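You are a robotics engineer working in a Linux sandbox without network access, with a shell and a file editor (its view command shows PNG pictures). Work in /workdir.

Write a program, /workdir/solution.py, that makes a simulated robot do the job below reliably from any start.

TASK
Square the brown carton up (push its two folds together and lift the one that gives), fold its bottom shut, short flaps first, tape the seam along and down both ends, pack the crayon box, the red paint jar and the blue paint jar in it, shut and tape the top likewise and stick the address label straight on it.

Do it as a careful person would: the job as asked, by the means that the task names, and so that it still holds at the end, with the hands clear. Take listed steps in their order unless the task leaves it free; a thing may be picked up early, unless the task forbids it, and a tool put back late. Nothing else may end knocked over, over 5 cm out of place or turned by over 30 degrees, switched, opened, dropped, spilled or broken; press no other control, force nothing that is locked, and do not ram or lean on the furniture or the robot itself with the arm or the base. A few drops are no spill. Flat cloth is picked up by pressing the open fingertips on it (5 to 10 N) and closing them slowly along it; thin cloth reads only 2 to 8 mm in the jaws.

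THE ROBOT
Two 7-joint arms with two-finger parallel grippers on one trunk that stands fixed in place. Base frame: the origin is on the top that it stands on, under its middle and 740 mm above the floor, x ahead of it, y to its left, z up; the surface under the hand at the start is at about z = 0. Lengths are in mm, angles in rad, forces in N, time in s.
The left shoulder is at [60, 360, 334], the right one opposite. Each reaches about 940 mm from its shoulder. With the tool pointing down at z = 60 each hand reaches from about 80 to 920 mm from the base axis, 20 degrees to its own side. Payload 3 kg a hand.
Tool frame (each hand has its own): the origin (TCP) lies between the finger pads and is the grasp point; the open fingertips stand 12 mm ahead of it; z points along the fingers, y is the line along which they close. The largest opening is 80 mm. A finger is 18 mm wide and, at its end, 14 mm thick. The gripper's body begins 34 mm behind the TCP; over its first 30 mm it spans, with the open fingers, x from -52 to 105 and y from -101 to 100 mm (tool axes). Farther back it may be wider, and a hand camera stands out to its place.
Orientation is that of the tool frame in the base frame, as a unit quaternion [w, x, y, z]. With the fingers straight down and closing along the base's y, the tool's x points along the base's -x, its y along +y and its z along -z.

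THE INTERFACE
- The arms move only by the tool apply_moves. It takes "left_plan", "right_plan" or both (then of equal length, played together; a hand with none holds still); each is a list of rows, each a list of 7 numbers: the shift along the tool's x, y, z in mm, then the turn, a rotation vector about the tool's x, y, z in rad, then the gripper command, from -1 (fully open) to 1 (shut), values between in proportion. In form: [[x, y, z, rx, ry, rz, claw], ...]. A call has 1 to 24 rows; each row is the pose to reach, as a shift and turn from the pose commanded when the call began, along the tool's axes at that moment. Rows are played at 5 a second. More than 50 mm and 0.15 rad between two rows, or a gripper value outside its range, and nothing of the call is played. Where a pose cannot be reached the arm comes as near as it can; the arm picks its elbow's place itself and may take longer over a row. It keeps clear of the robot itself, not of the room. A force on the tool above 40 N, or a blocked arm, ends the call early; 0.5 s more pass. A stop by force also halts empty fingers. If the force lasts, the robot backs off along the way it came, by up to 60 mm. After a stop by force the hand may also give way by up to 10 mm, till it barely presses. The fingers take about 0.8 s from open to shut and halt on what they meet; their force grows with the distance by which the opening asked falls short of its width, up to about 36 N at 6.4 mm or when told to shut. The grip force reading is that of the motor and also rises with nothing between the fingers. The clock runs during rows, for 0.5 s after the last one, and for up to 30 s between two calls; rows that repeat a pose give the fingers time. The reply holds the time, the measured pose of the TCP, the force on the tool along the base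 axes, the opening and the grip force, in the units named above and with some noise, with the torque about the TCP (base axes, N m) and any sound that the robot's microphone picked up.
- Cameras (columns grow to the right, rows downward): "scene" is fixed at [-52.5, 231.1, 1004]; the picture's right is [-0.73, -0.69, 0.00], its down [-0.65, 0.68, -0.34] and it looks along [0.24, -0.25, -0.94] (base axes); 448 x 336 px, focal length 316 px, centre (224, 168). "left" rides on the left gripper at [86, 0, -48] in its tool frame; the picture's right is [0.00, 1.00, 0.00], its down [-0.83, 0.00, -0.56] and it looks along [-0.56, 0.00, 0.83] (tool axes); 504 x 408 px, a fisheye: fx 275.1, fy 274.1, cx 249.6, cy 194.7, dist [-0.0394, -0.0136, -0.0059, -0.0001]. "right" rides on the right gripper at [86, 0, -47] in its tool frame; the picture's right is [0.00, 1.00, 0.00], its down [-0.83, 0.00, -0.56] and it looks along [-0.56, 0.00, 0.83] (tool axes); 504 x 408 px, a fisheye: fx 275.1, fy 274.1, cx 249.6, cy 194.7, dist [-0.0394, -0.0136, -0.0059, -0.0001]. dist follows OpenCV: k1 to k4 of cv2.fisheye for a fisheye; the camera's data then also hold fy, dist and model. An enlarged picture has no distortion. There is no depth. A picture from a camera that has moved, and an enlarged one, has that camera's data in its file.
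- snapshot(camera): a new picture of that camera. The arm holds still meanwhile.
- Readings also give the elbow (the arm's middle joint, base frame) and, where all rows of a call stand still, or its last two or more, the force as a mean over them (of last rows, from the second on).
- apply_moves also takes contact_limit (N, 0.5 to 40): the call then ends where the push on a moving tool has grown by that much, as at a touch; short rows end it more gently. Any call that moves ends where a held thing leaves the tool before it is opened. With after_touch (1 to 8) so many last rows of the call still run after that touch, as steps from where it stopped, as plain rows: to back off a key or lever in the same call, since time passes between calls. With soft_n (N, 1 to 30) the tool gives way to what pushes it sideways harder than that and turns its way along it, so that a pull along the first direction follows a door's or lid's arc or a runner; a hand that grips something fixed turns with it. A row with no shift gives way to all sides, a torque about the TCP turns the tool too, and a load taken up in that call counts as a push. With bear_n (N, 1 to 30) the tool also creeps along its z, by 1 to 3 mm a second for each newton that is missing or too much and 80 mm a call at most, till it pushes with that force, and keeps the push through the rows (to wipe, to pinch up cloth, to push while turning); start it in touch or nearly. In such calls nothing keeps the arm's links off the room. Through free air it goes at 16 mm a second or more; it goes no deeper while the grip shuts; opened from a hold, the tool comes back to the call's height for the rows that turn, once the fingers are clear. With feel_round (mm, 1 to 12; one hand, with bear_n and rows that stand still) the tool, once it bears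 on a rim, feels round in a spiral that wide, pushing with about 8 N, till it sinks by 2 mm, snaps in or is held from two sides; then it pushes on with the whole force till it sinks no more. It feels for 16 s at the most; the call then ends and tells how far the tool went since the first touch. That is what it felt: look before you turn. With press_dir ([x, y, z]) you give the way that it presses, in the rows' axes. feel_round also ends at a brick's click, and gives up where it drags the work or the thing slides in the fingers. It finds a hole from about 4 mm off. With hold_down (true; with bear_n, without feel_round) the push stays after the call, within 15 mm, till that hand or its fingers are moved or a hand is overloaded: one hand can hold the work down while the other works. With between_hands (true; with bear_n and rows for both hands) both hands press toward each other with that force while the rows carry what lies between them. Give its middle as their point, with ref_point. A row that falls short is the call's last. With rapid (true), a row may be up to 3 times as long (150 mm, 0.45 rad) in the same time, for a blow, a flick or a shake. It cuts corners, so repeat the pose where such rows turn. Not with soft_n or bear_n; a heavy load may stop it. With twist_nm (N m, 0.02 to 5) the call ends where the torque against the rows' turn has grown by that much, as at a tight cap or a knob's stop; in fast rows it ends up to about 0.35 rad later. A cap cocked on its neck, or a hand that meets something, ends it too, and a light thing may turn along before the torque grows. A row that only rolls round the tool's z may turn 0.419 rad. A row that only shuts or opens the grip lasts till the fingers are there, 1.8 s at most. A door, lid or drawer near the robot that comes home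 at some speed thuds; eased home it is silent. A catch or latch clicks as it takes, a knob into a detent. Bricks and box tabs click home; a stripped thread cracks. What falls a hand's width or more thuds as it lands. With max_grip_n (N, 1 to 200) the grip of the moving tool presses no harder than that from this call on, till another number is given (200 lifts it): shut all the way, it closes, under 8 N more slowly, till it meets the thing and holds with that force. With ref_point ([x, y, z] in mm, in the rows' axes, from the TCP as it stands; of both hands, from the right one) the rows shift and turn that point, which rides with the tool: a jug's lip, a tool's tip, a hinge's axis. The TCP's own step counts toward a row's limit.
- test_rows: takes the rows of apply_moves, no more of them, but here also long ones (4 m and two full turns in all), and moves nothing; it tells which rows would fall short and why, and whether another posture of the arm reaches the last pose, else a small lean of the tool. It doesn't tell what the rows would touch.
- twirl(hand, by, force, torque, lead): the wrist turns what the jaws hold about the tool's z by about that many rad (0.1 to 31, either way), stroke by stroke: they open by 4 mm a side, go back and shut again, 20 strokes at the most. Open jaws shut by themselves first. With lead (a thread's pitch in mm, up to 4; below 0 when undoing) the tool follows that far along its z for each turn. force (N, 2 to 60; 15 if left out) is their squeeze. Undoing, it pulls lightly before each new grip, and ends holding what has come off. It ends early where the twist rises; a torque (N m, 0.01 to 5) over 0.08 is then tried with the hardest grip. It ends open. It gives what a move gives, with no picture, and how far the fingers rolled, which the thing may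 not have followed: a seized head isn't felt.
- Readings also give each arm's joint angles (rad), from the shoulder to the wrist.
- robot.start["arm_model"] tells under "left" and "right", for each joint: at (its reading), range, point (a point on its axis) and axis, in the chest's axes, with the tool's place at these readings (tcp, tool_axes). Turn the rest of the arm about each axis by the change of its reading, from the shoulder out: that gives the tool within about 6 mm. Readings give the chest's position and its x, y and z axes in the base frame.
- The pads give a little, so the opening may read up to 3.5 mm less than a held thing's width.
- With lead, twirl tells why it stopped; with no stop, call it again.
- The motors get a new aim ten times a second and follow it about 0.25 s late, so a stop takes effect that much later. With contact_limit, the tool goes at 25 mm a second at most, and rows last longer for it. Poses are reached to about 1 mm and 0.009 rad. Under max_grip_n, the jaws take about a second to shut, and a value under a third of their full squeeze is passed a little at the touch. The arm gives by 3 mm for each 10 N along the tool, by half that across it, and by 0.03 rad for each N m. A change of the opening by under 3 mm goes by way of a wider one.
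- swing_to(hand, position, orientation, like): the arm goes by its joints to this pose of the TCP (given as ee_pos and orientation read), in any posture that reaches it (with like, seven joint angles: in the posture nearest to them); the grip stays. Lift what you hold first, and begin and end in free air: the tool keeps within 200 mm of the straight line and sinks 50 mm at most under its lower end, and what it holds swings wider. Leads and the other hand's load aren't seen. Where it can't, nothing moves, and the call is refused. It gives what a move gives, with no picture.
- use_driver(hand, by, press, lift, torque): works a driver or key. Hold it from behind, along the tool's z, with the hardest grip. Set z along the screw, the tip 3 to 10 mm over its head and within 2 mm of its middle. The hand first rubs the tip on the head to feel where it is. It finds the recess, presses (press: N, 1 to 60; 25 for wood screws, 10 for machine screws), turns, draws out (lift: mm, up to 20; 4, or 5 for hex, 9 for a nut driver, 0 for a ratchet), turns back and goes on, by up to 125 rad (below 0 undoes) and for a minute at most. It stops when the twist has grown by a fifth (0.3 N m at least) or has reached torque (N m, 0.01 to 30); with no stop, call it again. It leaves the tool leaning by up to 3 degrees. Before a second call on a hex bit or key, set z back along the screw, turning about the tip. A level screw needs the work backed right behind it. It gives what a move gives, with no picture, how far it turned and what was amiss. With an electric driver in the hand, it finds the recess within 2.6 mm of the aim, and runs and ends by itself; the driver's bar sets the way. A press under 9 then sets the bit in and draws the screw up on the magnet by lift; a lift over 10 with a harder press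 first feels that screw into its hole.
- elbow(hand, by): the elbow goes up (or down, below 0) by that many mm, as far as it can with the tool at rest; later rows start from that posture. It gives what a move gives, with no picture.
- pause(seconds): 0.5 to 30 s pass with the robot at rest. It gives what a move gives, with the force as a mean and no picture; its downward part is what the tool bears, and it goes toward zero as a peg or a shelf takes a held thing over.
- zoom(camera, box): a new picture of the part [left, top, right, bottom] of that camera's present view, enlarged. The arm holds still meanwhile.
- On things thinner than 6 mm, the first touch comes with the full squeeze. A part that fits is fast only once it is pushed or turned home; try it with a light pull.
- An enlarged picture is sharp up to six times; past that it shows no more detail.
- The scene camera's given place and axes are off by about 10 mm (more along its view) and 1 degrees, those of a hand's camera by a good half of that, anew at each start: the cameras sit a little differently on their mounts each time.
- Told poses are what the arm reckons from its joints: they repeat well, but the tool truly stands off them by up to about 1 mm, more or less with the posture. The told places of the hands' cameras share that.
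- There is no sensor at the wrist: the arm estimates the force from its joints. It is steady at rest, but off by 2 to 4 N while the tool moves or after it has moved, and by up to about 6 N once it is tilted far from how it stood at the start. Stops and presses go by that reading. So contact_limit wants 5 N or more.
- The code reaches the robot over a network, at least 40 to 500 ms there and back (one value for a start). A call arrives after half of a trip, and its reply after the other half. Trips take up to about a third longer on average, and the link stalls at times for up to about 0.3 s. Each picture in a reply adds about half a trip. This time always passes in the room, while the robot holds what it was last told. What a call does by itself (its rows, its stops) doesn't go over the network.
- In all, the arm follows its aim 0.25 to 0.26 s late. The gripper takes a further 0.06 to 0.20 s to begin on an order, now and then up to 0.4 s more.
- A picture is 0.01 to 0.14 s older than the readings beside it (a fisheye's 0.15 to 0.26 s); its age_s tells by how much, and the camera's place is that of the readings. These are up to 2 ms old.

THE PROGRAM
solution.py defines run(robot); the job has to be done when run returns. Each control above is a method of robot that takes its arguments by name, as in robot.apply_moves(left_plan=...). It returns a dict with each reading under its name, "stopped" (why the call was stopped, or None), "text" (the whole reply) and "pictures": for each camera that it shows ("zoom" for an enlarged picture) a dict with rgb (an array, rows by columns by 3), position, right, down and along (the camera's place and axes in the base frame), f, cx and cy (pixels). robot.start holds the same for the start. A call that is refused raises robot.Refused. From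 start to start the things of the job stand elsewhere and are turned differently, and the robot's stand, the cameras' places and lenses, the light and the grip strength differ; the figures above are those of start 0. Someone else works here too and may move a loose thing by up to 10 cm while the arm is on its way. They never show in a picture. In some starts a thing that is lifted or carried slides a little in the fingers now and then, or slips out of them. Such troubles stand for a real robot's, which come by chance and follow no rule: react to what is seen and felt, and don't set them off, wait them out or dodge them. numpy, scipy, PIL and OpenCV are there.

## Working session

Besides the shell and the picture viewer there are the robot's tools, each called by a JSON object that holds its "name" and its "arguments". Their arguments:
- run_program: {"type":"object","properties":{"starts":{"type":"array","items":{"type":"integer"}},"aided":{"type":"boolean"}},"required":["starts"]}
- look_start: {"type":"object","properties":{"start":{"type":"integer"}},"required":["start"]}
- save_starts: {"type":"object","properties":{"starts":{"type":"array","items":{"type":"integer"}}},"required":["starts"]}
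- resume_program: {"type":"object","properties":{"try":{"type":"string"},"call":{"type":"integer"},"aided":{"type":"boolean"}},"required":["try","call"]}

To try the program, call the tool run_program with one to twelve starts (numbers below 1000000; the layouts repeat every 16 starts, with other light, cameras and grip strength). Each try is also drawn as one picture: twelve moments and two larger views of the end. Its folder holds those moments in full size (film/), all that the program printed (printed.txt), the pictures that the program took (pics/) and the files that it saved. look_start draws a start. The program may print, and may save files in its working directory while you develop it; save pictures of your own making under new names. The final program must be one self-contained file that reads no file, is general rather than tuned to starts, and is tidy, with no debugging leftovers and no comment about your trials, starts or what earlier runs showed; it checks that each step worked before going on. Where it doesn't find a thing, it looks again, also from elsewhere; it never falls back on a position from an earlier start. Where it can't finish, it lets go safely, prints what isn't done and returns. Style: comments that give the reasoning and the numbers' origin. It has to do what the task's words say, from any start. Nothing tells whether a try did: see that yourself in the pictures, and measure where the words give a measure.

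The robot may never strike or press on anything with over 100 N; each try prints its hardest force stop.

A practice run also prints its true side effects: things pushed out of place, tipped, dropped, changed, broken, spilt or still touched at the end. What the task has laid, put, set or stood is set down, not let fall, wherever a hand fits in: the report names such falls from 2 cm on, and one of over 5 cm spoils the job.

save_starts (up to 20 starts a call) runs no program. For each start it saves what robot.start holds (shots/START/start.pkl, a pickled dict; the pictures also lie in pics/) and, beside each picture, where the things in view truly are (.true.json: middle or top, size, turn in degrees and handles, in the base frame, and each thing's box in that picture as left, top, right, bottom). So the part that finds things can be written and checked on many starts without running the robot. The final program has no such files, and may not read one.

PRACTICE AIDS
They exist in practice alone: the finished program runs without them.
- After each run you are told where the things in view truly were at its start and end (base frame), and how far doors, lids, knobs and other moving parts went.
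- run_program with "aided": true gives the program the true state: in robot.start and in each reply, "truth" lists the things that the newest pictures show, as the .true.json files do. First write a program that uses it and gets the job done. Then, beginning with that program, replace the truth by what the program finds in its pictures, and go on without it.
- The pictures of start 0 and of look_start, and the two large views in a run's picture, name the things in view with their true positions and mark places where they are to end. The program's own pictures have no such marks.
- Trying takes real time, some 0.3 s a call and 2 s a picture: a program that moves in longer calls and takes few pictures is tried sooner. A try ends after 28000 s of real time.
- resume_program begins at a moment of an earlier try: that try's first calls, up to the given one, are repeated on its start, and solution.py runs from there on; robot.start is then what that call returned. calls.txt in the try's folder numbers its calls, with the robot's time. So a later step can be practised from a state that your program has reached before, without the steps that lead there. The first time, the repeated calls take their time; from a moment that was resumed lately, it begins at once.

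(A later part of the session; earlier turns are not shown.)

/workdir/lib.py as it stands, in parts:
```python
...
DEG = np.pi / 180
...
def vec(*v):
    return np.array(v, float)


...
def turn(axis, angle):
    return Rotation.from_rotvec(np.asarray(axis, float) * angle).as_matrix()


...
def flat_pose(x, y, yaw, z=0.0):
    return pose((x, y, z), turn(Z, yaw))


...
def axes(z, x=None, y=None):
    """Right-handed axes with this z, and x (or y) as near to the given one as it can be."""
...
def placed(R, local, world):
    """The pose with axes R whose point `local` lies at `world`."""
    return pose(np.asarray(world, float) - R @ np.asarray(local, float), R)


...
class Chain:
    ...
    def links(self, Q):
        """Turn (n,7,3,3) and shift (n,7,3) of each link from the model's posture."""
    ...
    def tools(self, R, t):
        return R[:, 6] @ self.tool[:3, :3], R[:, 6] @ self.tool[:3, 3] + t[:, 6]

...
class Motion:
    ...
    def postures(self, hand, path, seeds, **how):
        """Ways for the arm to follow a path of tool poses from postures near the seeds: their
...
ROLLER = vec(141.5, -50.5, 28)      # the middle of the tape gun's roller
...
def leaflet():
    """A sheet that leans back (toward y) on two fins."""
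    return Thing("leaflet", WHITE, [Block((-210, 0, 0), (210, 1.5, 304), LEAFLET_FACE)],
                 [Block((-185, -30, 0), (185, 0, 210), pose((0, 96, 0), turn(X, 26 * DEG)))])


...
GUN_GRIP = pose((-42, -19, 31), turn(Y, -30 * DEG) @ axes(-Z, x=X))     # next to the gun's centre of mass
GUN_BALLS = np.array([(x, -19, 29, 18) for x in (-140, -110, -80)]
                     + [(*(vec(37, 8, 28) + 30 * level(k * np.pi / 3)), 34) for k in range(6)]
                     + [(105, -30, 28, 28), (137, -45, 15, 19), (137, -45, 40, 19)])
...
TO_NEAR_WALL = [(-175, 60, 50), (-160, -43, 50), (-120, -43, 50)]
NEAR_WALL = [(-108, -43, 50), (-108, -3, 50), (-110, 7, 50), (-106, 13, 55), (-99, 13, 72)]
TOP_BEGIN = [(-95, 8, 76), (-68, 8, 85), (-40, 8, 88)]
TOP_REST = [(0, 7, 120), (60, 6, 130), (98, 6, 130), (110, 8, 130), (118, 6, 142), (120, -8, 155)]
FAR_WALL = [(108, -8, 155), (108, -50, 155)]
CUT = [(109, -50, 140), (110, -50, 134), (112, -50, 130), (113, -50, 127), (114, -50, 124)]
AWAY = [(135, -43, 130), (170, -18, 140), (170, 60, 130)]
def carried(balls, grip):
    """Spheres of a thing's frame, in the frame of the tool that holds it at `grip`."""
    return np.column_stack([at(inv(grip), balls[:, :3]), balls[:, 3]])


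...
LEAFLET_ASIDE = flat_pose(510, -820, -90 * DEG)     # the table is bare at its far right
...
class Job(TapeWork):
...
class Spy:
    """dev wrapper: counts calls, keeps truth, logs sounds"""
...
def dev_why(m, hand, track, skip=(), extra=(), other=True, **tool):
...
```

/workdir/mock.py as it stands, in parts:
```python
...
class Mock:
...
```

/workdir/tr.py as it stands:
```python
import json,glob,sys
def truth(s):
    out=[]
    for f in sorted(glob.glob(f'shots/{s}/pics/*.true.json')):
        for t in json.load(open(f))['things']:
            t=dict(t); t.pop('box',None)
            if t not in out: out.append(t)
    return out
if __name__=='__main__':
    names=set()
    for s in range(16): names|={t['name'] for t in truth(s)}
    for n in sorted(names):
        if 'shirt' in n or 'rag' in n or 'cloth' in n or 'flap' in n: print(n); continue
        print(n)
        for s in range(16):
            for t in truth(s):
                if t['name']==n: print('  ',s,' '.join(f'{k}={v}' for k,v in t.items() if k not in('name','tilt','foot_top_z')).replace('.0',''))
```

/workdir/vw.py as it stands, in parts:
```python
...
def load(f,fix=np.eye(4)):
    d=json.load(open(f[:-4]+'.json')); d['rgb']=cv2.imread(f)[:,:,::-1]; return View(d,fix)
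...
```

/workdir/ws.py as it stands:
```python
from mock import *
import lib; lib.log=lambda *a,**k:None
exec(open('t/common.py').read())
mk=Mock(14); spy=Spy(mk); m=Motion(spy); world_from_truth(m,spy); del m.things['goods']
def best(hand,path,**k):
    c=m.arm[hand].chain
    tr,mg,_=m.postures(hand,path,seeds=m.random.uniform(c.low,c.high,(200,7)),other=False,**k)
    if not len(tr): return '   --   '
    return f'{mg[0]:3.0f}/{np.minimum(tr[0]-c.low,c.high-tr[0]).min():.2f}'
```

```bash
cd /workdir && python3 lg.py 053_start10 2 112 160 | cut -c1-200; python3 lg.py 053_start3 2 355 390 | cut -c1-200; python3 -c "
import pickle;s=pickle.load(open('shots/0/start.pkl','rb'));print(s['arm_model']['right']['range'])"
```

```text
== runs/053_start10
112 s rows left t 275.7 [428.4 -134.4 187.2] err [2.13 -0.22 4.25] 0.01 F [3.10 0.00 6.80] w 0.00 q [0.76 0.29 0.15 2.24 -0.13 0.22 -0.21] None
112 s rows right t 275.7 [494.1 -161.5 185.2] err [-0.63 -0.18 2.25] 0.00 F [-1.10 -1.50 7.40] w 0.00 q [0.22 0.08 0.12 2.38 0.48 0.85 -1.92] None
112 s fold long 94 None [3.10 0.00 6.80] [-1.10 -1.50 7.40]
113 s TEXT taken
113 s STATE back B=88 back T=1 back wall=92 front B=86 left B=90 left wall=88 right B=90 right wall=88
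115 s rows left t 293.0 [375.9 -152.2 320.0] err [-0.48 0.10 0.05] 0.00 F [-0.80 1.00 -1.20] w 0.00 q [0.80 0.02 0.22 2.21 -0.06 0.53 -0.17] None
115 s rows right t 293.0 [544.0 -143.4 319.6] err [-0.62 -0.20 -0.35] 0.00 F [1.10 -0.90 -1.20] w 0.00 q [0.20 0.03 0.11 2.07 0.39 1.20 -1.77] None
115 s5 STEP 5 taping the bottom clock 293.0 real 269 cpu 44
115 s5 choices left 60 (36 room2@(0, 16)/1)
116 s5 swing left [522.8 200.0 371.6] q [0.24 -0.30 0.10 2.35 -0.03 0.91 -0.26] off 0.01 None
117 s5 swing left [399.4 479.3 400.4] q [-0.32 -0.63 -0.01 2.49 -0.01 1.28 -0.33] off 0.01 None
118 s5 rows right t 299.4 [544.0 -143.1 319.5] err [-0.62 0.10 -0.45] 0.00 F [1.20 1.00 -0.70] w 46.5 q [0.20 0.03 0.11 2.07 0.39 1.19 -1.77] None
118 s5 choices right 85 (13 joint@(0, 5)/7)
119 s5 swing right [636.5 -380.2 411.4] q [0.30 -0.18 -0.44 2.25 1.08 0.73 -1.54] off 0.01 None
120 s5 swing right [464.8 -720.3 341.6] q [0.35 -0.40 -1.02 2.42 1.90 0.19 -1.30] off 0.07 None
121 s5 swing right [236.5 -602.9 130.5] q [0.54 -0.75 -1.69 2.58 2.63 -0.46 -1.02] off 0.11 None
122 s5 TEXT taken
122 s5 spot tape gun 16 sup 0.89 [171.6 -544.3] 16.2 moved 0.41 ERR [0.22 -0.77] -0.23 z 29.0
123 s5 rows right t 311.2 [136.3 -573.5 31.5] err [-0.25 0.80 0.50] 0.00 F [0.50 1.20 5.10] w 46.5 q [0.44 -0.85 -2.04 2.67 2.31 -0.35 -1.14] None
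124 s5 rows right t 313.1 [136.5 -573.5 31.8] err [-0.05 0.80 0.80] 0.01 F [1.40 0.70 5.70] w 22.0 q [0.45 -0.84 -2.04 2.68 2.31 -0.35 -1.13] None
124 s5 take tape gun 22.0
125 s5 rows right t 316.6 [236.3 -603.8 130.7] err [-0.25 0.50 -0.30] 0.00 F [-0.80 -1.00 -3.80] w 22.0 q [0.53 -0.79 -1.65 2.59 2.54 -0.48 -0.93] None
126 s5 rows left t 319.0 [399.6 479.9 399.7] err [-0.40 -0.10 -0.30] 0.00 F [-0.30 0.20 0.20] w 80.1 q [-0.32 -0.63 -0.01 2.49 -0.01 1.28 -0.33] None
126 s5 choices right 26 (16 joint@(35, 2)/54)
127 s5 swing right [310.7 -607.9 253.2] q [0.30 -0.78 -1.04 2.63 2.46 -0.45 -0.80] off 0.05 None
128 s5 swing right [361.6 -558.6 352.0] q [0.10 -0.77 -0.45 2.67 2.40 -0.41 -0.70] off 0.07 None
129 s5 swing right [397.8 -471.8 392.4] q [-0.12 -0.74 0.14 2.71 2.35 -0.37 -0.61] off 0.08 None
130 s5 swing right [417.6 -381.3 363.1] q [-0.41 -0.73 0.75 2.72 2.46 -0.31 -0.72] off 0.11 None
131 s5 swing right [525.4 -437.9 267.3] q [-0.79 -0.17 0.92 2.58 1.71 -0.20 -0.64] off 0.12 None
131 s5 refused right [-1.21 0.37 1.15 2.51 0.74 -0.09 -0.30] it found no way there; nothing moved
131 s5 choices right 6 (17 joint@(0, 1)/54)
132 s5 swing right [600.3 -440.7 216.0] q [-1.17 0.17 1.13 2.48 0.99 -0.00 -0.41] off 0.02 None
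133 s5 swing right [634.8 -461.6 233.9] q [-1.56 0.51 1.35 2.39 0.24 0.18 -0.17] off 0.01 None
134 s5 swing right [602.8 -417.6 253.5] q [-1.78 1.02 1.49 2.46 -0.42 0.32 0.07] off 0.02 None
135 s5 swing right [565.8 -447.2 349.5] q [-2.02 1.52 1.63 2.54 -1.07 0.43 0.30] off 0.05 None
135 s5 choices left 306 (10 extra0@(0, 39)/11)
136 s5 swing left [399.0 399.7 394.9] q [-0.20 -0.65 0.08 2.50 0.02 1.36 -0.38] off 0.01 None
137 s5 swing left [497.8 179.2 371.9] q [0.32 -0.30 0.05 2.31 0.08 1.04 -0.42] off 0.01 None
138 s5 swing left [442.2 -96.2 316.2] q [0.78 0.04 0.08 2.13 0.13 0.73 -0.45] off 0.08 None
139 s5 TEXT taken
139 s5 spot carton 16 sup 0.39 [459.2 -150.5] 105.9 moved 3.02 ERR [4.99 -1.42] 0.13 z 119.0 tilt 90
140 s5 TEXT taken
140 s5 held tape gun [0.26 -2.28 28.2] 111.0 90 w 22.0
141 s5 rows left t 356.9 [444.8 -97.4 226.8] err [0.46 0.66 0.24] 0.00 F [-0.80 -0.20 -1.10] w 80.1 q [0.87 0.19 -0.01 2.19 0.21 0.54 -0.61] None
142 s5 rows left t 360.7 [444.8 -98.5 183.4] err [0.46 -0.44 4.09] 0.01 F [1.40 -0.60 6.60] w 20.6 q [0.85 0.27 0.02 2.21 0.25 0.43 -0.64] None
142 s5 holding [1.40 -0.60 6.60]
143 s5 rows right t 363.5 [527.9 -403.6 246.4] err [-0.12 -0.18 0.08] 0.00 F [-1.30 -3.60 -2.90] w 22.0 q [-1.90 1.05 1.25 2.68 -1.29 -0.22 0.49] None
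144 s5 TEXT heard: rip
144 s5 rows right t 364.7 [525.2 -394.4 246.8] err [0.46 -2.53 0.48] 0.02 F [0.40 -7.20 -2.40] w 22.0 q [-1.84 0.91 1.22 2.71 -1.21 -0.35 0.47] None
144 s5 press (-108 -43 50) [0.00 0.00 0.00] 1.79 [-7.04 1.58 -2.40] 22.0
145 s5 rows right t 365.7 [525.2 -393.0 246.7] err [0.95 -2.85 0.38] 0.03 F [1.40 -10.3 -2.30] w 22.0 q [-1.83 0.89 1.22 2.72 -1.19 -0.37 0.46] None
145 s5 press (-108 -43 50) [1.79 0.00 0.00] 0.63 [-10.3 1.47 -2.30] 22.0
146 s5 TEXT heard: rip
146 s5 rows right t 370.3 [506.8 -327.8 346.5] err [0.16 0.39 -0.28] 0.00 F [-1.90 -3.00 -2.20] w 22.0 q [-2.44 0.46 2.13 2.86 -0.97 -0.44 0.56] None
146 s5 rolled (-99 13 72) [-97.1 0.25 12.6] [-2.37 2.65 -2.20] (rip)
147 s5 TEXT heard: rip
147 s5 rows right t 371.7 [502.5 -314.3 349.5] err [-0.33 0.50 2.07] 0.02 F [0.30 -3.90 3.40] w 22.0 q [-2.55 0.45 2.31 2.91 -0.82 -0.46 0.46] None
147 s5 press (-95 8 76) [0.00 0.00 0.00] 0.04 [-3.83 0.78 3.40] 22.0
148 s5 TEXT heard: rip, rip
148 s5 rows right t 375.2 [478.1 -226.7 362.3] err [0.44 -0.46 3.01] 0.01 F [0.00 -4.20 6.10] w 22.0 q [-2.31 0.50 2.85 2.95 0.69 -0.50 -0.56] None
148 s5 rolled (-40 8 88) [-38.7 -1.43 11.4] [-4.04 1.15 6.10] (rip rip)
149 s5 rows left t 378.6 [518.6 -123.2 215.2] err [-0.45 -0.09 0.88] 0.00 F [-1.50 -0.20 -1.20] w 70.3 q [0.48 0.73 0.27 1.33 0.34 1.47 -2.25] None
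149 s5 choices left 227 (4 extra0@(1, 5)/2)
150 s5 swing left [565.1 -82.5 292.6] q [0.07 0.80 0.94 1.26 -0.41 1.57 -2.10] off 0.02 None
151 s5 swing left [519.1 -123.5 214.6] q [-0.08 1.19 1.26 1.32 -0.49 1.51 -1.80] off 0.04 None
152 s5 rows left t 385.6 [519.0 -123.3 183.8] err [-0.05 -0.19 3.48] 0.00 F [-2.70 1.10 6.80] w 70.3 q [-0.07 1.22 1.22 1.33 -0.51 1.47 -1.82] None
152 s5 holding [-2.70 1.10 6.80]
153 s5 TEXT right hand out of reach, approached as far as the arm can: row 3 (row 3: joint 3, 6 at its end (1 is at the shoulder); short by 7.0 mm and 0.035 rad)
153 s5 rows right t 387.2 [472.8 -210.4 364.4] err [46.3 -164.1 21.2] 0.59 F [1.30 -4.60 15.0] w 22.0 q [-2.20 0.46 2.87 2.91 0.90 -0.57 -0.73] None
153 s5 CRASH N_ASIDE)),
153 s5                                   ~~~~~~~~~^^^^^^^^^^^
153 s5   File "solution.py", line 1498, in tape
153 s5     sounded = self.lay_tape()
153 s5   File "solution.py", line 1463, in lay_tape
153 s5     sound.append(roll(TOP_REST, offset))
153 s5                  ~~~~^^^^^^^^^^^^^^^^^^
153 s5   File "solution.py", line 1438, in roll
153 s5     self.move("right", *poses(way, offset), speed=40)
153 s5     ~~~~~~~~~^^^^^^^^^^^^^^^^^^^^^^^^^^^^^^^^^^^^^^^^
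153 s5   File "solution.py", line 631, in move
153 s5     self.move_both(**{hand: path}, **options)
153 s5     ~~~~~~~~~~~~~~^^^^^^^^^^^^^^^^^^^^^^^^^^^
153 s5   File "solution.py", line 636, in move_both
153 s5     raise Failed(f"a move was stopped ({stopped})")
153 s5 <run_path>.Failed: a move was stopped (the arm fell short)
153 s5 
== runs/053_start3
355 s swing right [508.1 -362.6 149.1] q [0.00 0.13 -0.10 2.42 0.47 0.86 -2.48] off 0.02 None
356 s swing right [498.6 -365.7 67.8] q [0.04 0.32 -0.12 2.42 0.60 0.69 -2.61] off 0.03 None
357 s TEXT taken
358 s spot carton 16 sup 0.39 [429.5 -217.5] 112.7 moved 1.35 ERR [3.67 1.65] 0.33 z 50.0 tilt 90
359 s rows left t 761.1 [381.0 -101.4 68.5] err [0.05 -0.16 0.37] 0.00 F [0.10 -0.90 -0.50] w 60.0 q [0.64 0.51 0.20 2.34 -0.57 -0.07 0.20] None
359 s rows right t 761.1 [477.6 -333.5 68.0] err [-0.45 0.26 -0.13] 0.00 F [-1.00 0.20 -1.40] w 60.0 q [0.07 0.27 -0.08 2.51 0.67 0.63 -2.57] None
360 s rows left t 762.3 [385.3 -110.1 67.6] err [-0.85 3.60 -0.53] 0.01 F [-3.70 12.2 3.60] w 59.8 q [0.64 0.53 0.21 2.31 -0.56 -0.05 0.20] None
360 s rows right t 762.3 [474.3 -324.9 68.2] err [1.45 -3.60 0.07] 0.00 F [2.90 -9.70 -3.30] w 60.0 q [0.09 0.26 -0.06 2.52 0.68 0.61 -2.56] None
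360 s squeeze 12.1
361 s rows left t 764.3 [416.3 -37.5 74.0] err [-1.56 3.20 -2.13] 0.01 F [-4.40 8.50 -1.40] w 60.0 q [0.33 0.48 0.35 2.43 -0.61 -0.07 0.06] None
361 s rows right t 764.3 [503.1 -253.2 75.8] err [0.96 -3.90 -0.33] 0.00 F [3.40 -10.3 -1.90] w 60.0 q [0.17 0.30 0.01 2.44 0.69 0.61 -2.39] None
362 s rows left t 766.1 [399.0 4.90 68.4] err [-0.32 -0.29 0.27] 0.00 F [1.40 -0.50 -0.50] w 60.0 q [0.36 0.42 0.26 2.56 -0.64 -0.18 0.04] None
362 s rows right t 766.1 [520.6 -295.1 67.7] err [-0.08 0.09 -0.43] 0.01 F [0.20 0.70 -3.20] w 60.0 q [0.10 0.35 -0.03 2.38 0.65 0.65 -2.46] None
362 s14 STEP 14 taping the top clock 766.1 real 815 cpu 102
362 s14 choices left 57 (36 room2@(0, 16)/1)
363 s14 swing left [545.4 301.6 235.1] q [0.00 -0.10 0.14 2.52 -0.34 0.54 -0.13] off 0.04 None
364 s14 swing left [400.0 480.3 400.2] q [-0.26 -0.63 -0.07 2.49 -0.04 1.28 -0.31] off 0.01 None
365 s14 rows right t 771.0 [520.6 -294.9 67.7] err [-0.08 0.29 -0.43] 0.01 F [-1.40 -0.30 -0.10] w 46.1 q [0.10 0.35 -0.03 2.38 0.65 0.65 -2.46] None
365 s14 choices right 27 (24 joint@(0, 5)/7)
366 s14 swing right [570.3 -386.3 200.8] q [-0.50 0.05 0.38 2.44 0.91 0.59 -2.19] off 0.06 None
367 s14 swing right [578.8 -545.8 279.7] q [-0.92 -0.07 0.56 2.41 1.12 0.46 -2.01] off 0.08 None
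368 s14 swing right [518.9 -699.0 342.8] q [-1.41 -0.17 0.81 2.38 1.31 0.33 -1.80] off 0.08 None
369 s14 swing right [382.7 -721.5 159.2] q [-1.79 0.20 1.05 2.48 1.86 0.04 -1.10] off 0.09 None
370 s14 swing right [311.7 -604.3 131.5] q [-2.36 0.67 1.49 2.55 2.48 -0.33 -0.52] off 0.01 None
371 s14 TEXT taken
371 s14 spot tape gun 16 sup 0.55 [250.3 -550.0] 8.83 moved 0.13 ERR [-1.57 -1.74] 1.17 z 29.0
372 s14 rows right t 784.6 [211.7 -574.9 32.0] err [0.00 0.36 1.00] 0.01 F [2.30 2.50 3.50] w 46.1 q [-2.36 0.64 1.11 2.74 2.23 -0.06 -0.59] None
373 s14 rows right t 785.8 [211.7 -574.4 31.9] err [0.00 0.86 0.90] 0.01 F [-0.70 -0.60 6.70] w 21.8 q [-2.35 0.63 1.11 2.75 2.24 -0.05 -0.59] None
373 s14 take tape gun 21.8
374 s14 rows right t 789.8 [311.5 -605.3 130.8] err [-0.20 -0.04 -0.20] 0.00 F [-0.60 0.50 -4.20] w 21.8 q [-2.36 0.70 1.51 2.56 2.39 -0.35 -0.44] None
375 s14 rows left t 791.0 [400.0 480.3 400.3] err [0.00 0.30 0.30] 0.01 F [-0.10 0.40 0.30] w 79.9 q [-0.26 -0.63 -0.07 2.49 -0.04 1.28 -0.31] None
375 s14 choices right 2 (16 joint@(4, 1)/54)
375 s14 refused right [-2.08 1.01 1.74 2.80 1.47 -0.18 -0.27] it found no way there; nothing moved
375 s14 choices right 4 (15 joint@(4, 1)/54)
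376 s14 swing right [469.7 -588.6 204.5] q [-2.23 0.96 1.69 2.59 1.57 -0.15 -0.33] off 0.06 None
377 s14 swing right [561.0 -456.1 366.5] q [-2.10 1.16 1.86 2.65 0.67 0.08 -0.10] off 0.01 None
378 s14 swing right [573.9 -460.7 358.3] q [-2.04 1.36 1.66 2.58 -0.23 0.22 0.05] off 0.01 None
379 s14 swing right [575.7 -440.3 279.9] q [-1.97 1.51 1.45 2.52 -1.08 0.33 0.17] off 0.06 None
379 s14 choices left 275 (14 extra0@(1, 39)/11)
380 s14 swing left [528.7 223.1 343.1] q [0.29 -0.25 -0.02 2.35 0.06 0.92 -0.37] off 0.01 None
381 s14 swing left [439.8 -94.9 247.5] q [0.83 0.14 0.04 2.21 0.15 0.56 -0.43] off 0.04 None
382 s14 TEXT taken
382 s14 spot carton 16 sup 0.56 [458.8 -146.0] 111.2 moved 1.60 ERR [1.58 1.40] 0.80 z 50.0 tilt 90
383 s14 TEXT taken
383 s14 held tape gun [-2.43 -1.72 28.3] 114.0 89 w 21.8
384 s14 rows left t 810.2 [439.3 -95.3 158.6] err [0.26 -0.13 1.04] 0.00 F [0.00 2.10 0.90] w 79.9 q [0.81 0.31 0.07 2.24 0.19 0.35 -0.50] None
385 s14 rows left t 813.0 [439.4 -95.9 113.3] err [0.36 -0.73 2.99] 0.01 F [2.00 0.50 7.00] w 20.2 q [0.79 0.41 0.09 2.23 0.20 0.25 -0.52] None
385 s14 holding [2.00 0.50 7.00]
386 s14 TEXT heard: thud
386 s14 rows right t 815.1 [567.6 -437.4 210.9] err [16.9 -46.0 33.6] 0.04 F [0.60 -0.20 0.40] w 21.8 q [-1.94 1.50 1.25 2.54 -1.11 0.16 0.06] row 8 (right hand): the force on the tool passed its limi
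386 s14 CRASH ne 1836, in dev_run
386 s14     step()
386 s14     ~~~~^^
386 s14   File "solution.py", line 1498, in tape
386 s14     sounded = self.lay_tape()
386 s14   File "solution.py", line 1453, in lay_tape
386 s14     self.move("right", *poses(TO_NEAR_WALL), speed=100)
386 s14     ~~~~~~~~~^^^^^^^^^^^^^^^^^^^^^^^^^^^^^^^^^^^^^^^^^^
386 s14   File "solution.py", line 631, in move
386 s14     self.move_both(**{hand: path}, **options)
386 s14     ~~~~~~~~~~~~~~^^^^^^^^^^^^^^^^^^^^^^^^^^^
386 s14   File "solution.py", line 636, in move_both
386 s14     raise Failed(f"a move was stopped ({stopped})")
386 s14 <run_path>.Failed: a move was stopped (row 8 (right hand): the force on the tool passed its limit at 46 N (the readings are from after the stop)
[[-2.86234, 2.86234], [-1.72788, 1.72788], [-2.86234, 2.86234], [0.10472, 3.03687], [-2.86234, 2.86234], [-0.57596, 3.12414], [-3.64774, 2.07694]]
```

```bash
cd /workdir && ls runs/053_start3 | grep -v pkl; ls runs/053_start3/film; tail -3 runs/053_start3/calls.txt | cut -c1-600; grep -n "#386" runs/053_start3/log.txt | cut -c1-600; cat mock.py; cat s1.py | head -60
```

```text
calls.txt
film
film.png
log.txt
pics
printed.txt
solution.py
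truth.json
00_0s.png
01_35s.png
02_70s.png
03_116s.png
04_183s.png
05_246s.png
06_294s.png
07_421s.png
08_563s.png
09_692s.png
10_732s.png
11_815s.png
384 810.2 s apply_moves
385 813.0 s apply_moves
386 815.1 s apply_moves
624:#386 TEXT heard: thud
625:#386 rows right t 815.1 [567.6 -437.4 210.9] err [16.9 -46.0 33.6] 0.04 F [0.60 -0.20 0.40] w 21.8 q [-1.94 1.50 1.25 2.54 -1.11 0.16 0.06] stopped in row 8 (right hand): the force on the tool passed its limit at 46 N (the readings are from after the stop)
626:#386 CRASH ne 1836, in dev_run
import sys,pickle,runpy,numpy as np
from scipy.spatial.transform import Rotation
import lib
from lib import *
from tr import truth
class Mock:
    class Refused(Exception): pass
    def __init__(s,start):
        s.start=pickle.load(open(f'/workdir/shots/{start}/start.pkl','rb')); s.tr=truth(start); s.start['truth']=s.tr
        s.a={h:Arm(h,s.start) for h in OTHER}; s.t=0; s.n=0; s.trace=[]
    def rep(s,stopped=None):
        r={'stopped':stopped,'t':round(s.t,1),'text':'','pictures':{}}; s.n+=1
        for h,a in s.a.items():
            T=a.chain.tool_pose(a.q)
            r.update({h+'_ee_pos':T[:3,3],h+'_orientation':np.roll(Rotation.from_matrix(T[:3,:3]).as_quat(),1),h+'_joint angles':a.q,h+'_ft_force':[0,0,0],h+'_moment':[0,0,0],h+'_grip_width':a.opening})
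        return r
    def swing_to(s,hand,position,orientation,like=None):
        a=s.a[hand]; a.aim=pose(position,Rotation.from_quat(np.roll(orientation,-1)).as_matrix())
        a.q=a.chain.solve(np.array(like),a.aim,20)[0][0]; s.t+=1.5; return s.rep()
    def apply_moves(s,left_plan=None,right_plan=None,**k):
        for h,p in (('left',left_plan),('right',right_plan)):
            if p is None: continue
            a=s.a[h]; A=a.aim; assert 1<=len(p)<=24
            for row in p:
                T=A@pose(row[:3],turn(row[3:6],1)); d=gap(T,a.aim); assert d[0]<=50.01 and d[1]<=0.1501,d
                a.aim=T; a.q=a.chain.solve(a.q,T,8)[0][0]; a.opening=(1-row[6])*40
            n=len(p)
        s.t+=n/5+.5
        return s.rep('the force on the tool changed by as much as was asked' if k.get('contact_limit',99)<=6 else None)
    def pause(s,seconds): s.t+=seconds; return s.rep()
    def snapshot(s,camera): r=s.rep(); r['pictures']={camera:s.start['pictures'][camera]}; return r
    def zoom(s,camera,box): r=s.rep(); r['pictures']={'zoom':s.start['pictures']['scene']}; return r
if __name__=='__main__':
    m=Mock(int(sys.argv[1]))
    if len(sys.argv)>2:
        import re
        for line in ''.join(open(f'runs/{r}_start{sys.argv[1]}/log.txt').read() for r in sys.argv[2:]).splitlines():
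            k=re.search(r'(?:rows|swing) (left|right).* q \[(.*?)\]',line)
            if k: a=m.a[k[1]]; a.q=np.array(k[2].split(),float); a.aim=a.chain.tool_pose(a.q)
        m.start.update({k:v for k,v in m.rep().items() if k!='pictures'})
    g=runpy.run_path('/workdir/solution.py'); g['run'].__globals__['MOCK']=True
    g['run'](m); print('mock ok',m.t,'s',m.n,'calls')
from ws import *
import sys
m.things['leaflet'] = leaflet_shapes(flat_pose(510,-820,-90*DEG)); del m.things['gun']
if sys.argv[1]=='pick':
  for side in (1,-1):
    for t in (-25,-15,-8,0,8,15,22,30):
        g=grasp(side,t); o=[]
        for G in (flat_pose(170,-515,10*DEG),flat_pose(172,-545,16*DEG),flat_pose(380,-500,10*DEG)):
            o.append(best('right',[moved(G@g,Z*60),G@g],extra=gun_shapes(G),fingers=False))
        print(side,t,o)
  exit()
P1=((-140,-50,40),(-116,-50,40),(-116,12,60),(-70,12,85)); P2=((-70,12,85),(116,12,100),(116,0,150),(116,-60,155),(125,-60,110))
def swept(tr):
    P,r=m.arm['right'].chain.balls(tr[::2],m.arm['right'].on_tool(opening=18)); return Balls(P.reshape(-1,3),np.tile(r,len(P)))
def ev(C,g):
    p1=[gunpose(C,*a)@g for a in P1]; p2=[gunpose(C,*a)@g for a in P2]
    tr,mg=m.postures('right',p1+p2,other=False,opening=18)
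    if not len(tr) or mg[0]<15: return None
    n1=len(densify(p1,30,.15)); n2=len(densify(p2,30,.15)); out=[mg[0]]
    ob=swept(tr[0][:n1])
    out.append(max(m.margin('left',[C@placed(turn(Y,15*DEG)@axes(-Z,x=X*side),(0,0,14),(50,0,0))],other=False,extra=[ob],opening=40) for side in (1,-1)))
    ob=swept(tr[0][-n2:])
    out.append(m.margin('left',[C@placed(down(-np.pi/2,35*DEG),(0,0,14),(0,-58,0))],other=False,extra=[ob],opening=60))
    return np.round(out).astype(int)
for xy in eval(sys.argv[1]):
  for head in (90,120,150,180,210,240,270):
    for side,t in ((1,25),(1,10),(-1,8)):
        a=ev(flat_pose(*xy,head*DEG,171),grasp(side,t))
        if a is None or a.min()<-15: continue
        b=ev(flat_pose(*xy,head*DEG,104),grasp(side,t))
        if b is not None and b.min()>-15: print(xy,head,side,t,a,b,flush=True)
```

View /workdir/runs/053_start3/film/11_815s.png

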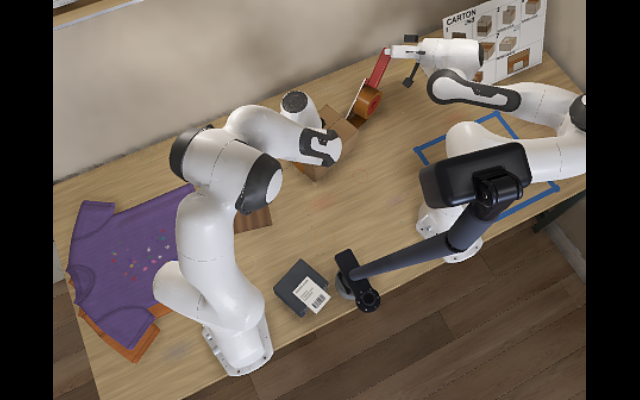

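```bash
cd /workdir && python3 -c "
from PIL import Image
im=Image.open('runs/053_start3/film.png');print(im.size)
w,h=im.size
im.crop((0,int(h*0.55),w,h)).save('v/m.png')"; grep -h "rows right\|swing right" runs/047*/log.txt | tail -40 | cut -c1-200; cat t/e26.py
```

```text
(1280, 1000)
  #21 swing right [439.9 -493.6 108.2] q [-1.70 0.34 1.38 2.71 1.43 0.04 -1.19] off 0.02 None
  #22 swing right [351.8 -555.5 137.4] q [-2.23 0.46 1.81 2.83 1.61 -0.32 -0.74] off 0.07 None
  #23 swing right [220.5 -588.1 91.3] q [-2.62 0.73 1.41 2.70 2.42 -0.30 -0.77] off 0.01 None
  #24 rows right t 796.8 [220.5 -588.5 32.2] err [-0.44 -0.50 1.20] 0.00 F [-1.30 2.00 5.70] w 49.8 q [-2.34 0.70 1.10 2.67 2.30 -0.12 -0.70] None
  #25 rows right t 798.6 [220.5 -588.3 31.7] err [-0.44 -0.30 0.70] 0.01 F [-2.20 -1.10 6.10] w 21.8 q [-2.33 0.69 1.09 2.67 2.31 -0.12 -0.70] None
  #26 rows right t 800.6 [221.7 -588.0 111.1] err [0.76 0.00 0.10] 0.01 F [-1.90 0.50 -2.20] w 21.8 q [-2.68 0.73 1.50 2.70 2.47 -0.35 -0.78] None
  #27 swing right [224.0 -770.0 123.3] q [-2.58 0.75 1.45 2.56 1.59 -0.32 -0.32] off 0.06 None
  #28 swing right [284.1 -914.0 229.9] q [-2.52 0.89 1.43 2.44 0.58 -0.39 0.24] off 0.05 None
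  #29 swing right [366.5 -944.5 366.5] q [-2.44 1.00 1.42 2.29 -0.28 -0.42 0.65] off 0.02 None
  #30 swing right [431.0 -869.1 436.2] q [-2.36 1.09 1.39 2.16 -1.22 -0.43 1.15] off 0.01 None
  #31 swing right [599.6 -457.4 377.5] q [-1.89 1.11 1.48 2.41 -1.49 -0.17 1.24] off 0.05 None
  #32 swing right [550.5 -427.7 177.7] q [-1.69 1.20 1.07 2.27 -2.28 -0.28 1.38] off 0.14 None
  #39 rows right t 829.2 [537.7 -388.6 177.4] err [0.18 -0.32 0.08] 0.00 F [0.50 1.20 -1.10] w 21.8 q [-1.76 1.32 1.12 2.38 -2.30 -0.12 1.32] None
  #40 rows right t 830.3 [535.7 -381.8 177.1] err [1.27 -3.03 -0.22] 0.03 F [2.50 -6.90 -1.30] w 21.8 q [-1.78 1.35 1.14 2.41 -2.33 -0.06 1.31] None
  #43 rows right t 832.9 [535.0 -381.8 217.3] err [0.57 -3.03 -0.02] 0.03 F [1.10 -4.30 -1.80] w 21.8 q [-1.80 1.24 1.22 2.45 -2.23 -0.09 1.33] None
  #45 rows right t 835.1 [530.1 -366.5 245.6] err [-0.30 -0.12 0.35] 0.00 F [-0.60 2.40 -2.30] w 21.8 q [-1.83 1.18 1.32 2.50 -2.26 -0.04 1.41] None
  #46 rows right t 840.4 [492.1 -250.5 290.8] err [-0.70 0.15 2.74] 0.01 F [0.40 -0.40 9.10] w 21.8 q [-1.84 1.11 1.77 2.78 -2.37 0.53 1.51] None
  #47 rows right t 842.6 [480.9 -215.4 293.2] err [-0.31 -0.40 2.91] 0.01 F [1.10 0.00 9.10] w 21.8 q [-1.77 1.08 1.84 2.81 -2.35 0.64 1.56] None
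  #54 rows right t 854.8 [436.5 -79.3 283.8] err [-0.72 0.31 2.13] 0.02 F [1.40 0.70 7.10] w 22.1 q [-1.26 0.61 2.10 2.75 -2.02 1.17 1.58] None
  #55 rows right t 857.5 [409.1 5.50 269.3] err [-0.51 0.13 2.48] 0.02 F [-0.10 1.10 5.30] w 22.1 q [-0.91 0.20 1.99 2.55 -1.76 1.15 1.60] None
  #56 rows right t 859.0 [397.8 41.9 268.6] err [-0.07 0.39 1.78] 0.02 F [0.30 0.60 6.00] w 22.1 q [-0.82 0.02 1.95 2.46 -1.63 1.04 1.60] None
  #58 rows right t 863.6 [376.1 108.1 211.2] err [-0.03 -0.31 0.17] 0.00 F [-0.20 3.10 -1.90] w 21.8 q [-0.95 -0.55 2.17 2.23 -1.26 0.93 1.37] None
  #59 rows right t 864.7 [377.0 100.9 212.0] err [-2.53 2.95 0.97] 0.03 F [-1.40 8.80 -2.40] w 21.8 q [-0.94 -0.52 2.15 2.26 -1.29 0.91 1.40] None
  #60 rows right t 866.8 [377.1 100.6 169.2] err [-2.43 2.65 0.17] 0.03 F [-1.00 6.20 0.40] w 21.8 q [-1.00 -0.63 2.22 2.24 -1.27 0.86 1.47] None
  #62 rows right t 869.1 [384.6 79.2 192.4] err [-1.68 2.03 0.32] 0.02 F [-2.20 6.80 -2.70] w 21.8 q [-0.96 -0.49 2.12 2.33 -1.38 0.80 1.61] None
  #63 rows right t 870.6 [390.3 64.8 203.8] err [-0.47 1.43 -0.08] 0.01 F [-1.20 5.90 -3.50] w 21.8 q [-0.92 -0.40 2.05 2.39 -1.47 0.77 1.71] None
  #64 rows right t 871.7 [393.3 55.3 211.1] err [-0.24 0.48 0.28] 0.02 F [-0.40 5.60 -3.90] w 21.8 q [-0.90 -0.34 2.00 2.42 -1.53 0.76 1.77] None
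  #65 rows right t 875.6 [367.3 135.3 224.4] err [-0.13 0.12 0.32] 0.00 F [0.80 1.00 -2.80] w 21.8 q [-0.96 -0.50 2.18 2.19 -1.23 0.88 1.45] None
  #68 swing right [252.3 166.9 276.9] q [-0.89 0.02 2.19 2.37 -1.44 0.61 1.43] off 0.14 None
  #69 swing right [127.3 139.3 412.9] q [-1.00 0.58 2.40 2.55 -1.66 0.38 1.40] off 0.08 None
  #70 swing right [29.1 16.4 549.4] q [-1.15 1.06 2.61 2.73 -1.85 0.04 1.41] off 0.02 None
  #71 swing right [150.7 -34.2 569.9] q [-1.31 1.20 2.39 2.65 -2.25 -0.19 0.12] off 0.04 None
  #72 swing right [263.0 -115.4 529.9] q [-1.46 1.33 2.17 2.56 -2.69 -0.41 -1.15] off 0.04 None
  #73 swing right [388.8 -236.6 387.1] q [-1.93 1.19 1.78 2.67 -2.62 -0.35 -2.05] off 0.03 None
  #74 swing right [384.9 -409.5 256.4] q [-2.42 1.05 1.38 2.80 -2.50 -0.28 -2.99] off 0.02 None
  #75 swing right [322.7 -489.4 130.9] q [-2.27 0.73 0.92 2.72 -2.39 -0.35 -2.85] off 0.01 None
  #76 swing right [203.8 -613.1 91.2] q [-2.09 0.39 0.43 2.66 -2.23 -0.43 -2.74] off 0.03 None
  #77 rows right t 901.7 [143.8 -553.7 33.1] err [-0.42 -0.64 0.60] 0.00 F [-1.10 1.80 -1.10] w 21.8 q [-2.49 0.61 0.43 2.79 -2.28 -0.20 -3.14] None
  #78 rows right t 903.0 [143.7 -552.5 32.8] err [-0.52 0.56 0.30] 0.00 F [0.30 0.80 2.20] w 49.8 q [-2.49 0.61 0.43 2.79 -2.29 -0.20 -3.14] None
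  #79 rows right t 904.9 [204.8 -612.8 111.3] err [0.58 0.26 0.30] 0.00 F [0.90 1.70 2.40] w 49.8 q [-2.06 0.32 0.43 2.66 -2.26 -0.49 -2.67] None
def run(robot):
    spy,m,L,R=begin(robot)
    G=flat_pose(259,-562,10*DEG)
    m.things['gun']=gun_shapes(G); del m.things['goods']
    C=flat_pose(419,-212,112.5*DEG,50)
    m.things['carton']=[Block(C,(-104,-74,-50),(104,74,100))]
    m.rest(15)
    ps={h:min(fold_paths(C,h,1,10,96,60,6,22,18,0),key=lambda p:gap(p[-1],m.arm[h].T)[1]) for h in OTHER}
    m.move_both(**{h:ps[h][::-1]+[moved(ps[h][0],Z*60)] for h in OTHER},speed=80); state(spy)
    W=flat_pose(460,-140,108*DEG,50)
    carry(m,C,W,10); m.things['carton']=[Block(W,(-104,-74,-50),(104,74,100))]
    m.move_both(**{h:[moved(m.arm[h].aim,Z*80)] for h in OTHER}); state(spy)
    g=grasp(1,30); m.grip('right',50)
    m.travel('right',[moved(G@g,Z*60),G@g],skip=('gun',),fingers=False); m.move('right',G@g,speed=50); log('w',m.grip('right',0)); R.load=gun_load(g); del m.things['gun']
    m.shift('right',Z*80)
    C=moved(W,Z*52)
    def go(*ps,speed=30,look=True):
        st=m.follow(right=[gunpose(C,*a)@g for a in ps],speed=speed)
        G=inv(C)@R.T@inv(g)
        log(ps[-1],st,'roller',at(G,(141.5,-50.5,28)),'gam',np.arctan2(-G[2,0],G[0,0])/DEG,'F',R.force@C[:3,:3],'M',R.moment@C[:3,:3],'w',R.width,'LF',L.force@C[:3,:3])
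        if look:
            zoom_at(spy,at(C,(ps[-1][0],0,ps[-1][1])),100)
            if not MOCK: log('   gun off',(vec(*spy.truth['red tape gun']['centre'])-at(R.T@inv(g),(0,0,29)))@C[:3,:3])
        if st: raise Failed(st)
    P=[(-160,-45,50),(-108,-45,50),(-108,-5,50),(-110,5,50),(-106,11,55),(-90,10,70),(-68,6,85),(-40,6,88),(0,5,120),(60,4,130),(98,4,130),(110,6,130),(118,4,140),(119,-10,150),(108,-10,150),(108,-52,150),(112,-52,130),(135,-45,130),(170,-20,140)]
    m.travel('right',[gunpose(C,*a)@g for a in P],skip=('carton',),other=False)
    sw=swept(m,'right',[gunpose(C,*a)@g for a in P[1:8]])
    m.grip('left',80)
    hp=m.travel('left',*[hold_path(C,60,15,s) for s in (1,-1)],skip=('carton',),extra=[sw])
    m.move('left',*hp[1:],speed=40); log(L.force); m.move('left',moved(L.aim,-Z*6),speed=30); log(L.force)
    go((-118,-45,50),look=False); go(P[1]); go(P[2]); go(*P[3:5],look=False); go(*P[5:7],look=False); go(P[7])
    S=C@placed(down(-np.pi/2,36*DEG),(9,0,12.4),(10,-65,-2))
    m.shift('left',Z*30); m.move('left',(moved(S,Z*30),70))
    sw=swept(m,'right',[gunpose(C,*a)@g for a in P[8:]])
    m.travel('left',[moved(S,Z*30),S],skip=('carton',),extra=[sw])
    m.move('left',moved(S,-Z*4),speed=30); log(L.force,m.clearance('left',L.q,('carton',),extra=[sw]))
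    go(P[8],speed=50,look=False); go(P[9],speed=50,look=False); go(P[10],speed=50)
    go(*P[11:14],look=False); go(P[14],look=False); go(P[15])
    for a in ((109,-52,140),(110,-52,134),(112,-52,130)): go(a,look=False)
    go(*P[-2:],look=False); m.shift('left',Z*80); zoom_at(spy,at(C,(0,0,0)),150)
    H=flat_pose(170,-515,10*DEG)@pose((10,-14,0))
    m.travel('right',[moved(H@g,vec(60,-60,60)),moved(H@g,Z*25)],least=-5); m.move('right',moved(H@g,Z*25),moved(H@g,Z*1.5),speed=50); log(R.force,R.q); m.grip('right',50); R.load=NO_LOAD
    m.move('right',moved(H@g,Z*45),moved(H@g,vec(60,-60,80))); state(spy,cam='right'); log(spy.truth.get('red tape gun'))
```

View /workdir/v/m.png

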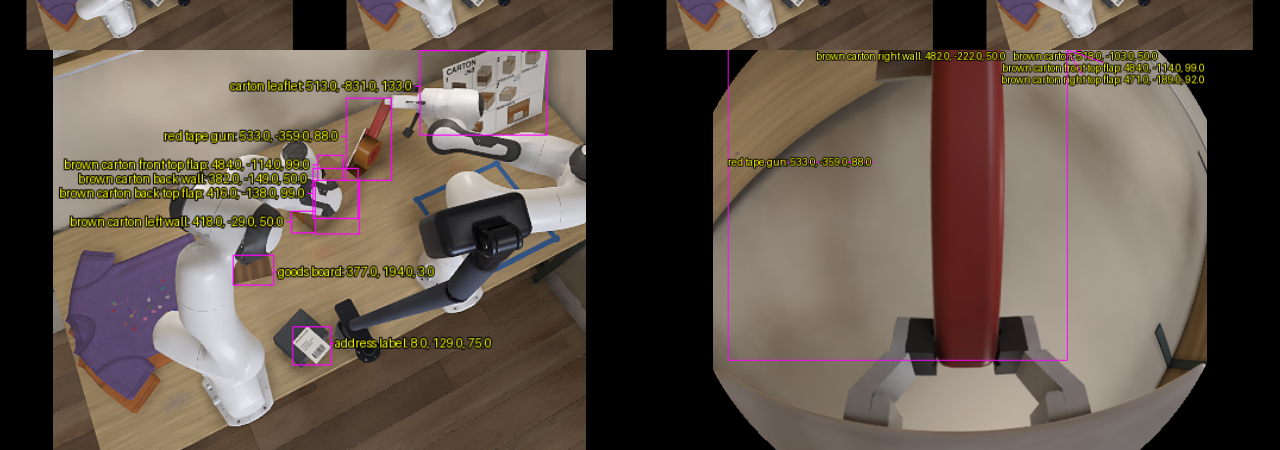

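```bash
cd /workdir; cat s11.py | head -30; python3 lg.py 053_start3 2 120 175 | grep right | cut -c1-170 | sed -E 's/err.*w [0-9.]+//' | head -50
```

```text
import lib
from lib import *
from mock import Mock
lib.MOCK=True
j=Job(Spy(Mock(0)))
for a in j.arm.values(): a.opening=60
lib.BACKS=range(15,86,10)
def rep(name,T,goal,h):
    P=j.lifting_paths(T,goal,h)
    for hand in OTHER:
        o=[]
        for p in P[hand]:
            ch=j.arm[hand].chain
            tr,mg,_=j.postures(hand,p,seeds=j.random.uniform(ch.low,ch.high,(250,7)),other=False)
            o.append(f'{mg.max():.0f} {dev_why(j,hand,tr[mg.argmax()],other=False)[:-3]}' if len(mg) else '-')
        print(name,hand,' | '.join(o).replace('joint','j').replace('table','t').replace(', ',','))
j.carton.reshape(quarters=-1,walls=77)
for x,y,a in ((478,-195,90),(478,-195,98),(500,-195,90),(478,-230,90),(478,-160,90)):
    rep((x,y,a),flat_pose(x,y,a*DEG),TAPING_PLACE,ON_FLAPS)
j.carton.reshape(quarters=0,walls=90); M=between(TAPING_PLACE,PACKING_PLACE,.8)
rep('t1',TAPING_PLACE,M,HALF_WIDE)
j.carton.reshape(quarters=-1)
rep('t2',M,PACKING_PLACE,SHUT)
120 s choices right 57 (36 room2@(0, 16)/1)
121 s swing right [453.6 -366.4 381.8] q [0.05 -0.41 0.06 2.35 -0.25 1.38 -0.00] off 0.04 None
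122 s swing right [399.2 -480.1 399.8] q [-0.07 -0.65 -0.22 2.49 -0.13 1.29 -0.21] off 0.01 None
126 s choices right 59 (50 room0@(0, 18)/18)
129 s swing right [479.2 -393.5 378.7] q [0.05 -0.38 -0.15 2.33 0.03 1.25 -0.73] off 0.01 None
130 s swing right [570.4 -135.8 311.3] q [0.34 0.11 -0.03 1.99 0.40 1.18 -1.74] off 0.04 None
133 s rows right t 289.2 [571.7 -133.1 231.7]  q [0.33 0.21 -0.01 2.06 0.43 1.02 -1.83] None
134 s rows right t 294.4 [495.1 -159.8 185.8]  q [0.33 0.08 0.00 2.37 0.49 0.85 -1.92] None
135 s STATE back B=87 front B=85 front T=1 left B=90 right B=90
137 s rows right t 311.0 [545.7 -142.7 320.2]  q [0.31 0.03 -0.00 2.07 0.39 1.19 -1.76] None
140 s5 rows right t 316.0 [545.7 -142.6 320.0]  q [0.31 0.03 -0.00 2.07 0.39 1.19 -1.76] None
140 s5 choices right 206 (7 joint@(4, 5)/7)
141 s5 swing right [584.8 -177.1 342.7] q [0.26 -0.04 -0.05 2.16 0.62 0.97 -1.72] off 0.11 None
142 s5 swing right [619.7 -519.8 437.8] q [0.30 -0.26 -0.60 2.29 1.34 0.49 -1.58] off 0.02 None
143 s5 swing right [383.7 -762.3 298.7] q [0.34 -0.46 -1.15 2.44 2.00 0.03 -1.36] off 0.06 None
144 s5 swing right [200.5 -609.8 130.8] q [0.43 -0.76 -1.71 2.57 2.67 -0.51 -1.18] off 0.10 None
146 s5 rows right t 327.0 [104.7 -580.6 32.0]  q [0.34 -0.90 -2.05 2.63 2.32 -0.45 -1.28] None
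147 s5 rows right t 328.2 [104.5 -580.6 31.6]  q [0.35 -0.89 -2.05 2.63 2.32 -0.44 -1.27] None
148 s5 rows right t 331.4 [204.5 -610.8 130.8]  q [0.44 -0.78 -1.69 2.57 2.61 -0.52 -1.12] None
149 s5 choices right 26 (23 joint@(0, 1)/54)
150 s5 swing right [258.3 -707.7 259.6] q [0.27 -0.84 -1.31 2.42 2.62 -0.49 -1.03] off 0.05 None
151 s5 swing right [282.8 -751.6 435.7] q [0.10 -0.88 -0.93 2.28 2.60 -0.44 -0.92] off 0.12 None
152 s5 swing right [332.3 -827.8 432.9] q [0.37 -1.07 -1.08 2.35 1.65 -0.27 -0.60] off 0.03 None
153 s5 swing right [446.3 -788.7 451.4] q [0.60 -1.19 -1.22 2.41 0.84 -0.02 -0.37] off 0.08 None
154 s5 swing right [539.7 -634.0 428.4] q [0.85 -1.34 -1.37 2.48 -0.10 0.19 -0.03] off 0.05 None
155 s5 swing right [563.4 -446.7 349.4] q [1.11 -1.50 -1.52 2.55 -1.07 0.39 0.32] off 0.01 None
165 s5 rows right t 366.4 [517.6 -401.7 246.2]  q [1.12 -1.38 -1.85 2.63 -1.87 0.10 0.93] None
166 s5 rows right t 367.4 [515.7 -393.2 246.9]  q [1.11 -1.43 -1.83 2.64 -1.96 0.16 0.99] None
167 s5 rows right t 371.8 [501.1 -327.3 347.1]  q [1.09 -1.27 -1.35 2.77 -1.98 0.41 1.18] None
168 s5 rows right t 373.0 [496.8 -312.2 347.8]  q [1.10 -1.26 -1.31 2.78 -2.03 0.46 1.23] None
169 s5 rows right t 373.9 [496.7 -312.4 346.9]  q [1.11 -1.26 -1.31 2.78 -2.04 0.46 1.24] None
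170 s5 rows right t 377.1 [476.3 -223.1 359.8]  q [1.28 -1.14 -1.06 2.83 -2.05 0.73 1.44] None
```

```bash
cd /workdir && cat > s13.py <<'EOF'
import lib,sys
from lib import *
from mock import Mock
lib.MOCK=True
j=Job(Spy(Mock(0)))
arm=j.arm['right']; ch=arm.chain; arm.opening=22; arm.load=carried(GUN_BALLS,GUN_GRIP)
j.leaflet.T=LEAFLET_ASIDE; j.things=[j.leaflet]
def jac(Q):
    R,t=ch.links(Q); Rt,pt=ch.tools(R,t)
    a=(R@ch.axis[...,None])[...,0]; p=(R@ch.point[...,None])[...,0]+t
    return np.concatenate([np.cross(a,pt[:,None]-p),300*a],-1)
def sig(Q): return np.linalg.svd(jac(Q),compute_uv=False)[:,-1]
def poses(top,way,grip=GUN_GRIP): return [top@placed(turn(Y,a*DEG)@axes(Y,x=X),ROLLER,vec(s,0,z))@grip for s,z,a in way]
ALL=TO_NEAR_WALL+NEAR_WALL+TOP_BEGIN+TOP_REST+FAR_WALL+CUT+AWAY
if __name__=='__main__':
  for z,yaw in ((169,105),(100,111)):
    top=flat_pose(460,-148,yaw*DEG,z)
    for way in (ALL,ALL[1:]):
        S=j.random.uniform(ch.low,ch.high,(600,7)); S[:,1]=np.abs(S[:,1])
        tr,mg,me=j.postures('right',poses(top,way),S,other=False)
        print(z,yaw,len(way),len(tr))
        seen=[]
        for k in np.argsort(-mg):
            if any(np.abs(tr[k,0]-s).max()<0.2 for s in seen) or tr[k,0,1]<0: continue
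            seen.append(tr[k,0]); s=sig(tr[k])
            print('  ',round(mg[k]),tr[k,0],'sig',round(s.min()),s.argmin(),'maxstep',np.abs(np.diff(tr[k],axis=0)).max().round(2),tr[k,25],dev_why(j,'right',tr[k],other=False))
            if len(seen)>7: break
EOF
python3 s13.py
```

```text
169 105 27 16
   23 [-2.13  1.46  1.62  2.63 -1.14  0.34  0.41] sig 22 10 maxstep 0.29 [-1.57  0.5   2.49  2.66 -1.75  1.07  1.46] joint@(20, 3)/54
   6 [-2.11  1.66  1.63  2.6  -1.33  0.52  0.51] sig 27 42 maxstep 0.4 [-1.2   0.73  2.19  2.67 -1.87  1.34  1.4 ] joint@(4, 1)/54
169 105 26 38
   23 [-2.05  1.39  1.3   2.63 -1.38  0.11  0.42] sig 21 6 maxstep 0.3 [-1.43  0.21  2.54  2.47 -1.58  1.13  1.44] joint@(16, 3)/50
   21 [-1.81  0.94  1.16  2.43 -1.93 -0.37  1.21] sig 22 6 maxstep 0.2 [-1.43  0.21  2.54  2.47 -1.58  1.13  1.44] joint@(0, 5)/50
   14 [-2.1   1.59  1.32  2.62 -1.53  0.29  0.48] sig 54 2 maxstep 0.16 [-1.06  0.3   2.2   2.47 -1.64  1.24  1.44] joint@(0, 1)/50
100 111 27 17
   15 [-1.99  1.55  1.45  2.53 -1.16  0.35  0.22] sig 23 7 maxstep 0.33 [-1.06  0.85  1.94  2.78 -2.14  1.39  1.45] joint@(4, 1)/54
   -6 [-1.67  1.02  1.3   2.07 -2.68 -0.46  2.08] sig 82 20 maxstep 0.13 [-1.77  0.33  2.6   2.72 -1.96  0.87  1.7 ] leaflet@(4, 13)/54
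   -7 [-1.65  0.94  1.22  2.1  -2.46 -0.49  1.87] sig 90 20 maxstep 0.13 [-1.54  0.4   2.38  2.73 -1.98  0.96  1.66] leaflet@(4, 13)/54
100 111 26 26
   17 [-1.92  1.55  1.18  2.5  -1.29  0.18  0.14] sig 14 4 maxstep 0.37 [-0.61  0.63  1.77  2.6  -1.96  1.5   1.51] joint@(17, 3)/50
   8 [-1.49  1.    0.89  2.24 -1.92 -0.5   1.12] sig 25 4 maxstep 0.32 [-0.61  0.63  1.77  2.6  -1.96  1.49  1.51] joint@(0, 5)/50
   -7 [-1.61  1.21  1.1   2.12 -2.56 -0.35  1.7 ] sig 90 16 maxstep 0.13 [-1.38  0.12  2.46  2.57 -1.74  1.02  1.63] leaflet@(0, 13)/50
```

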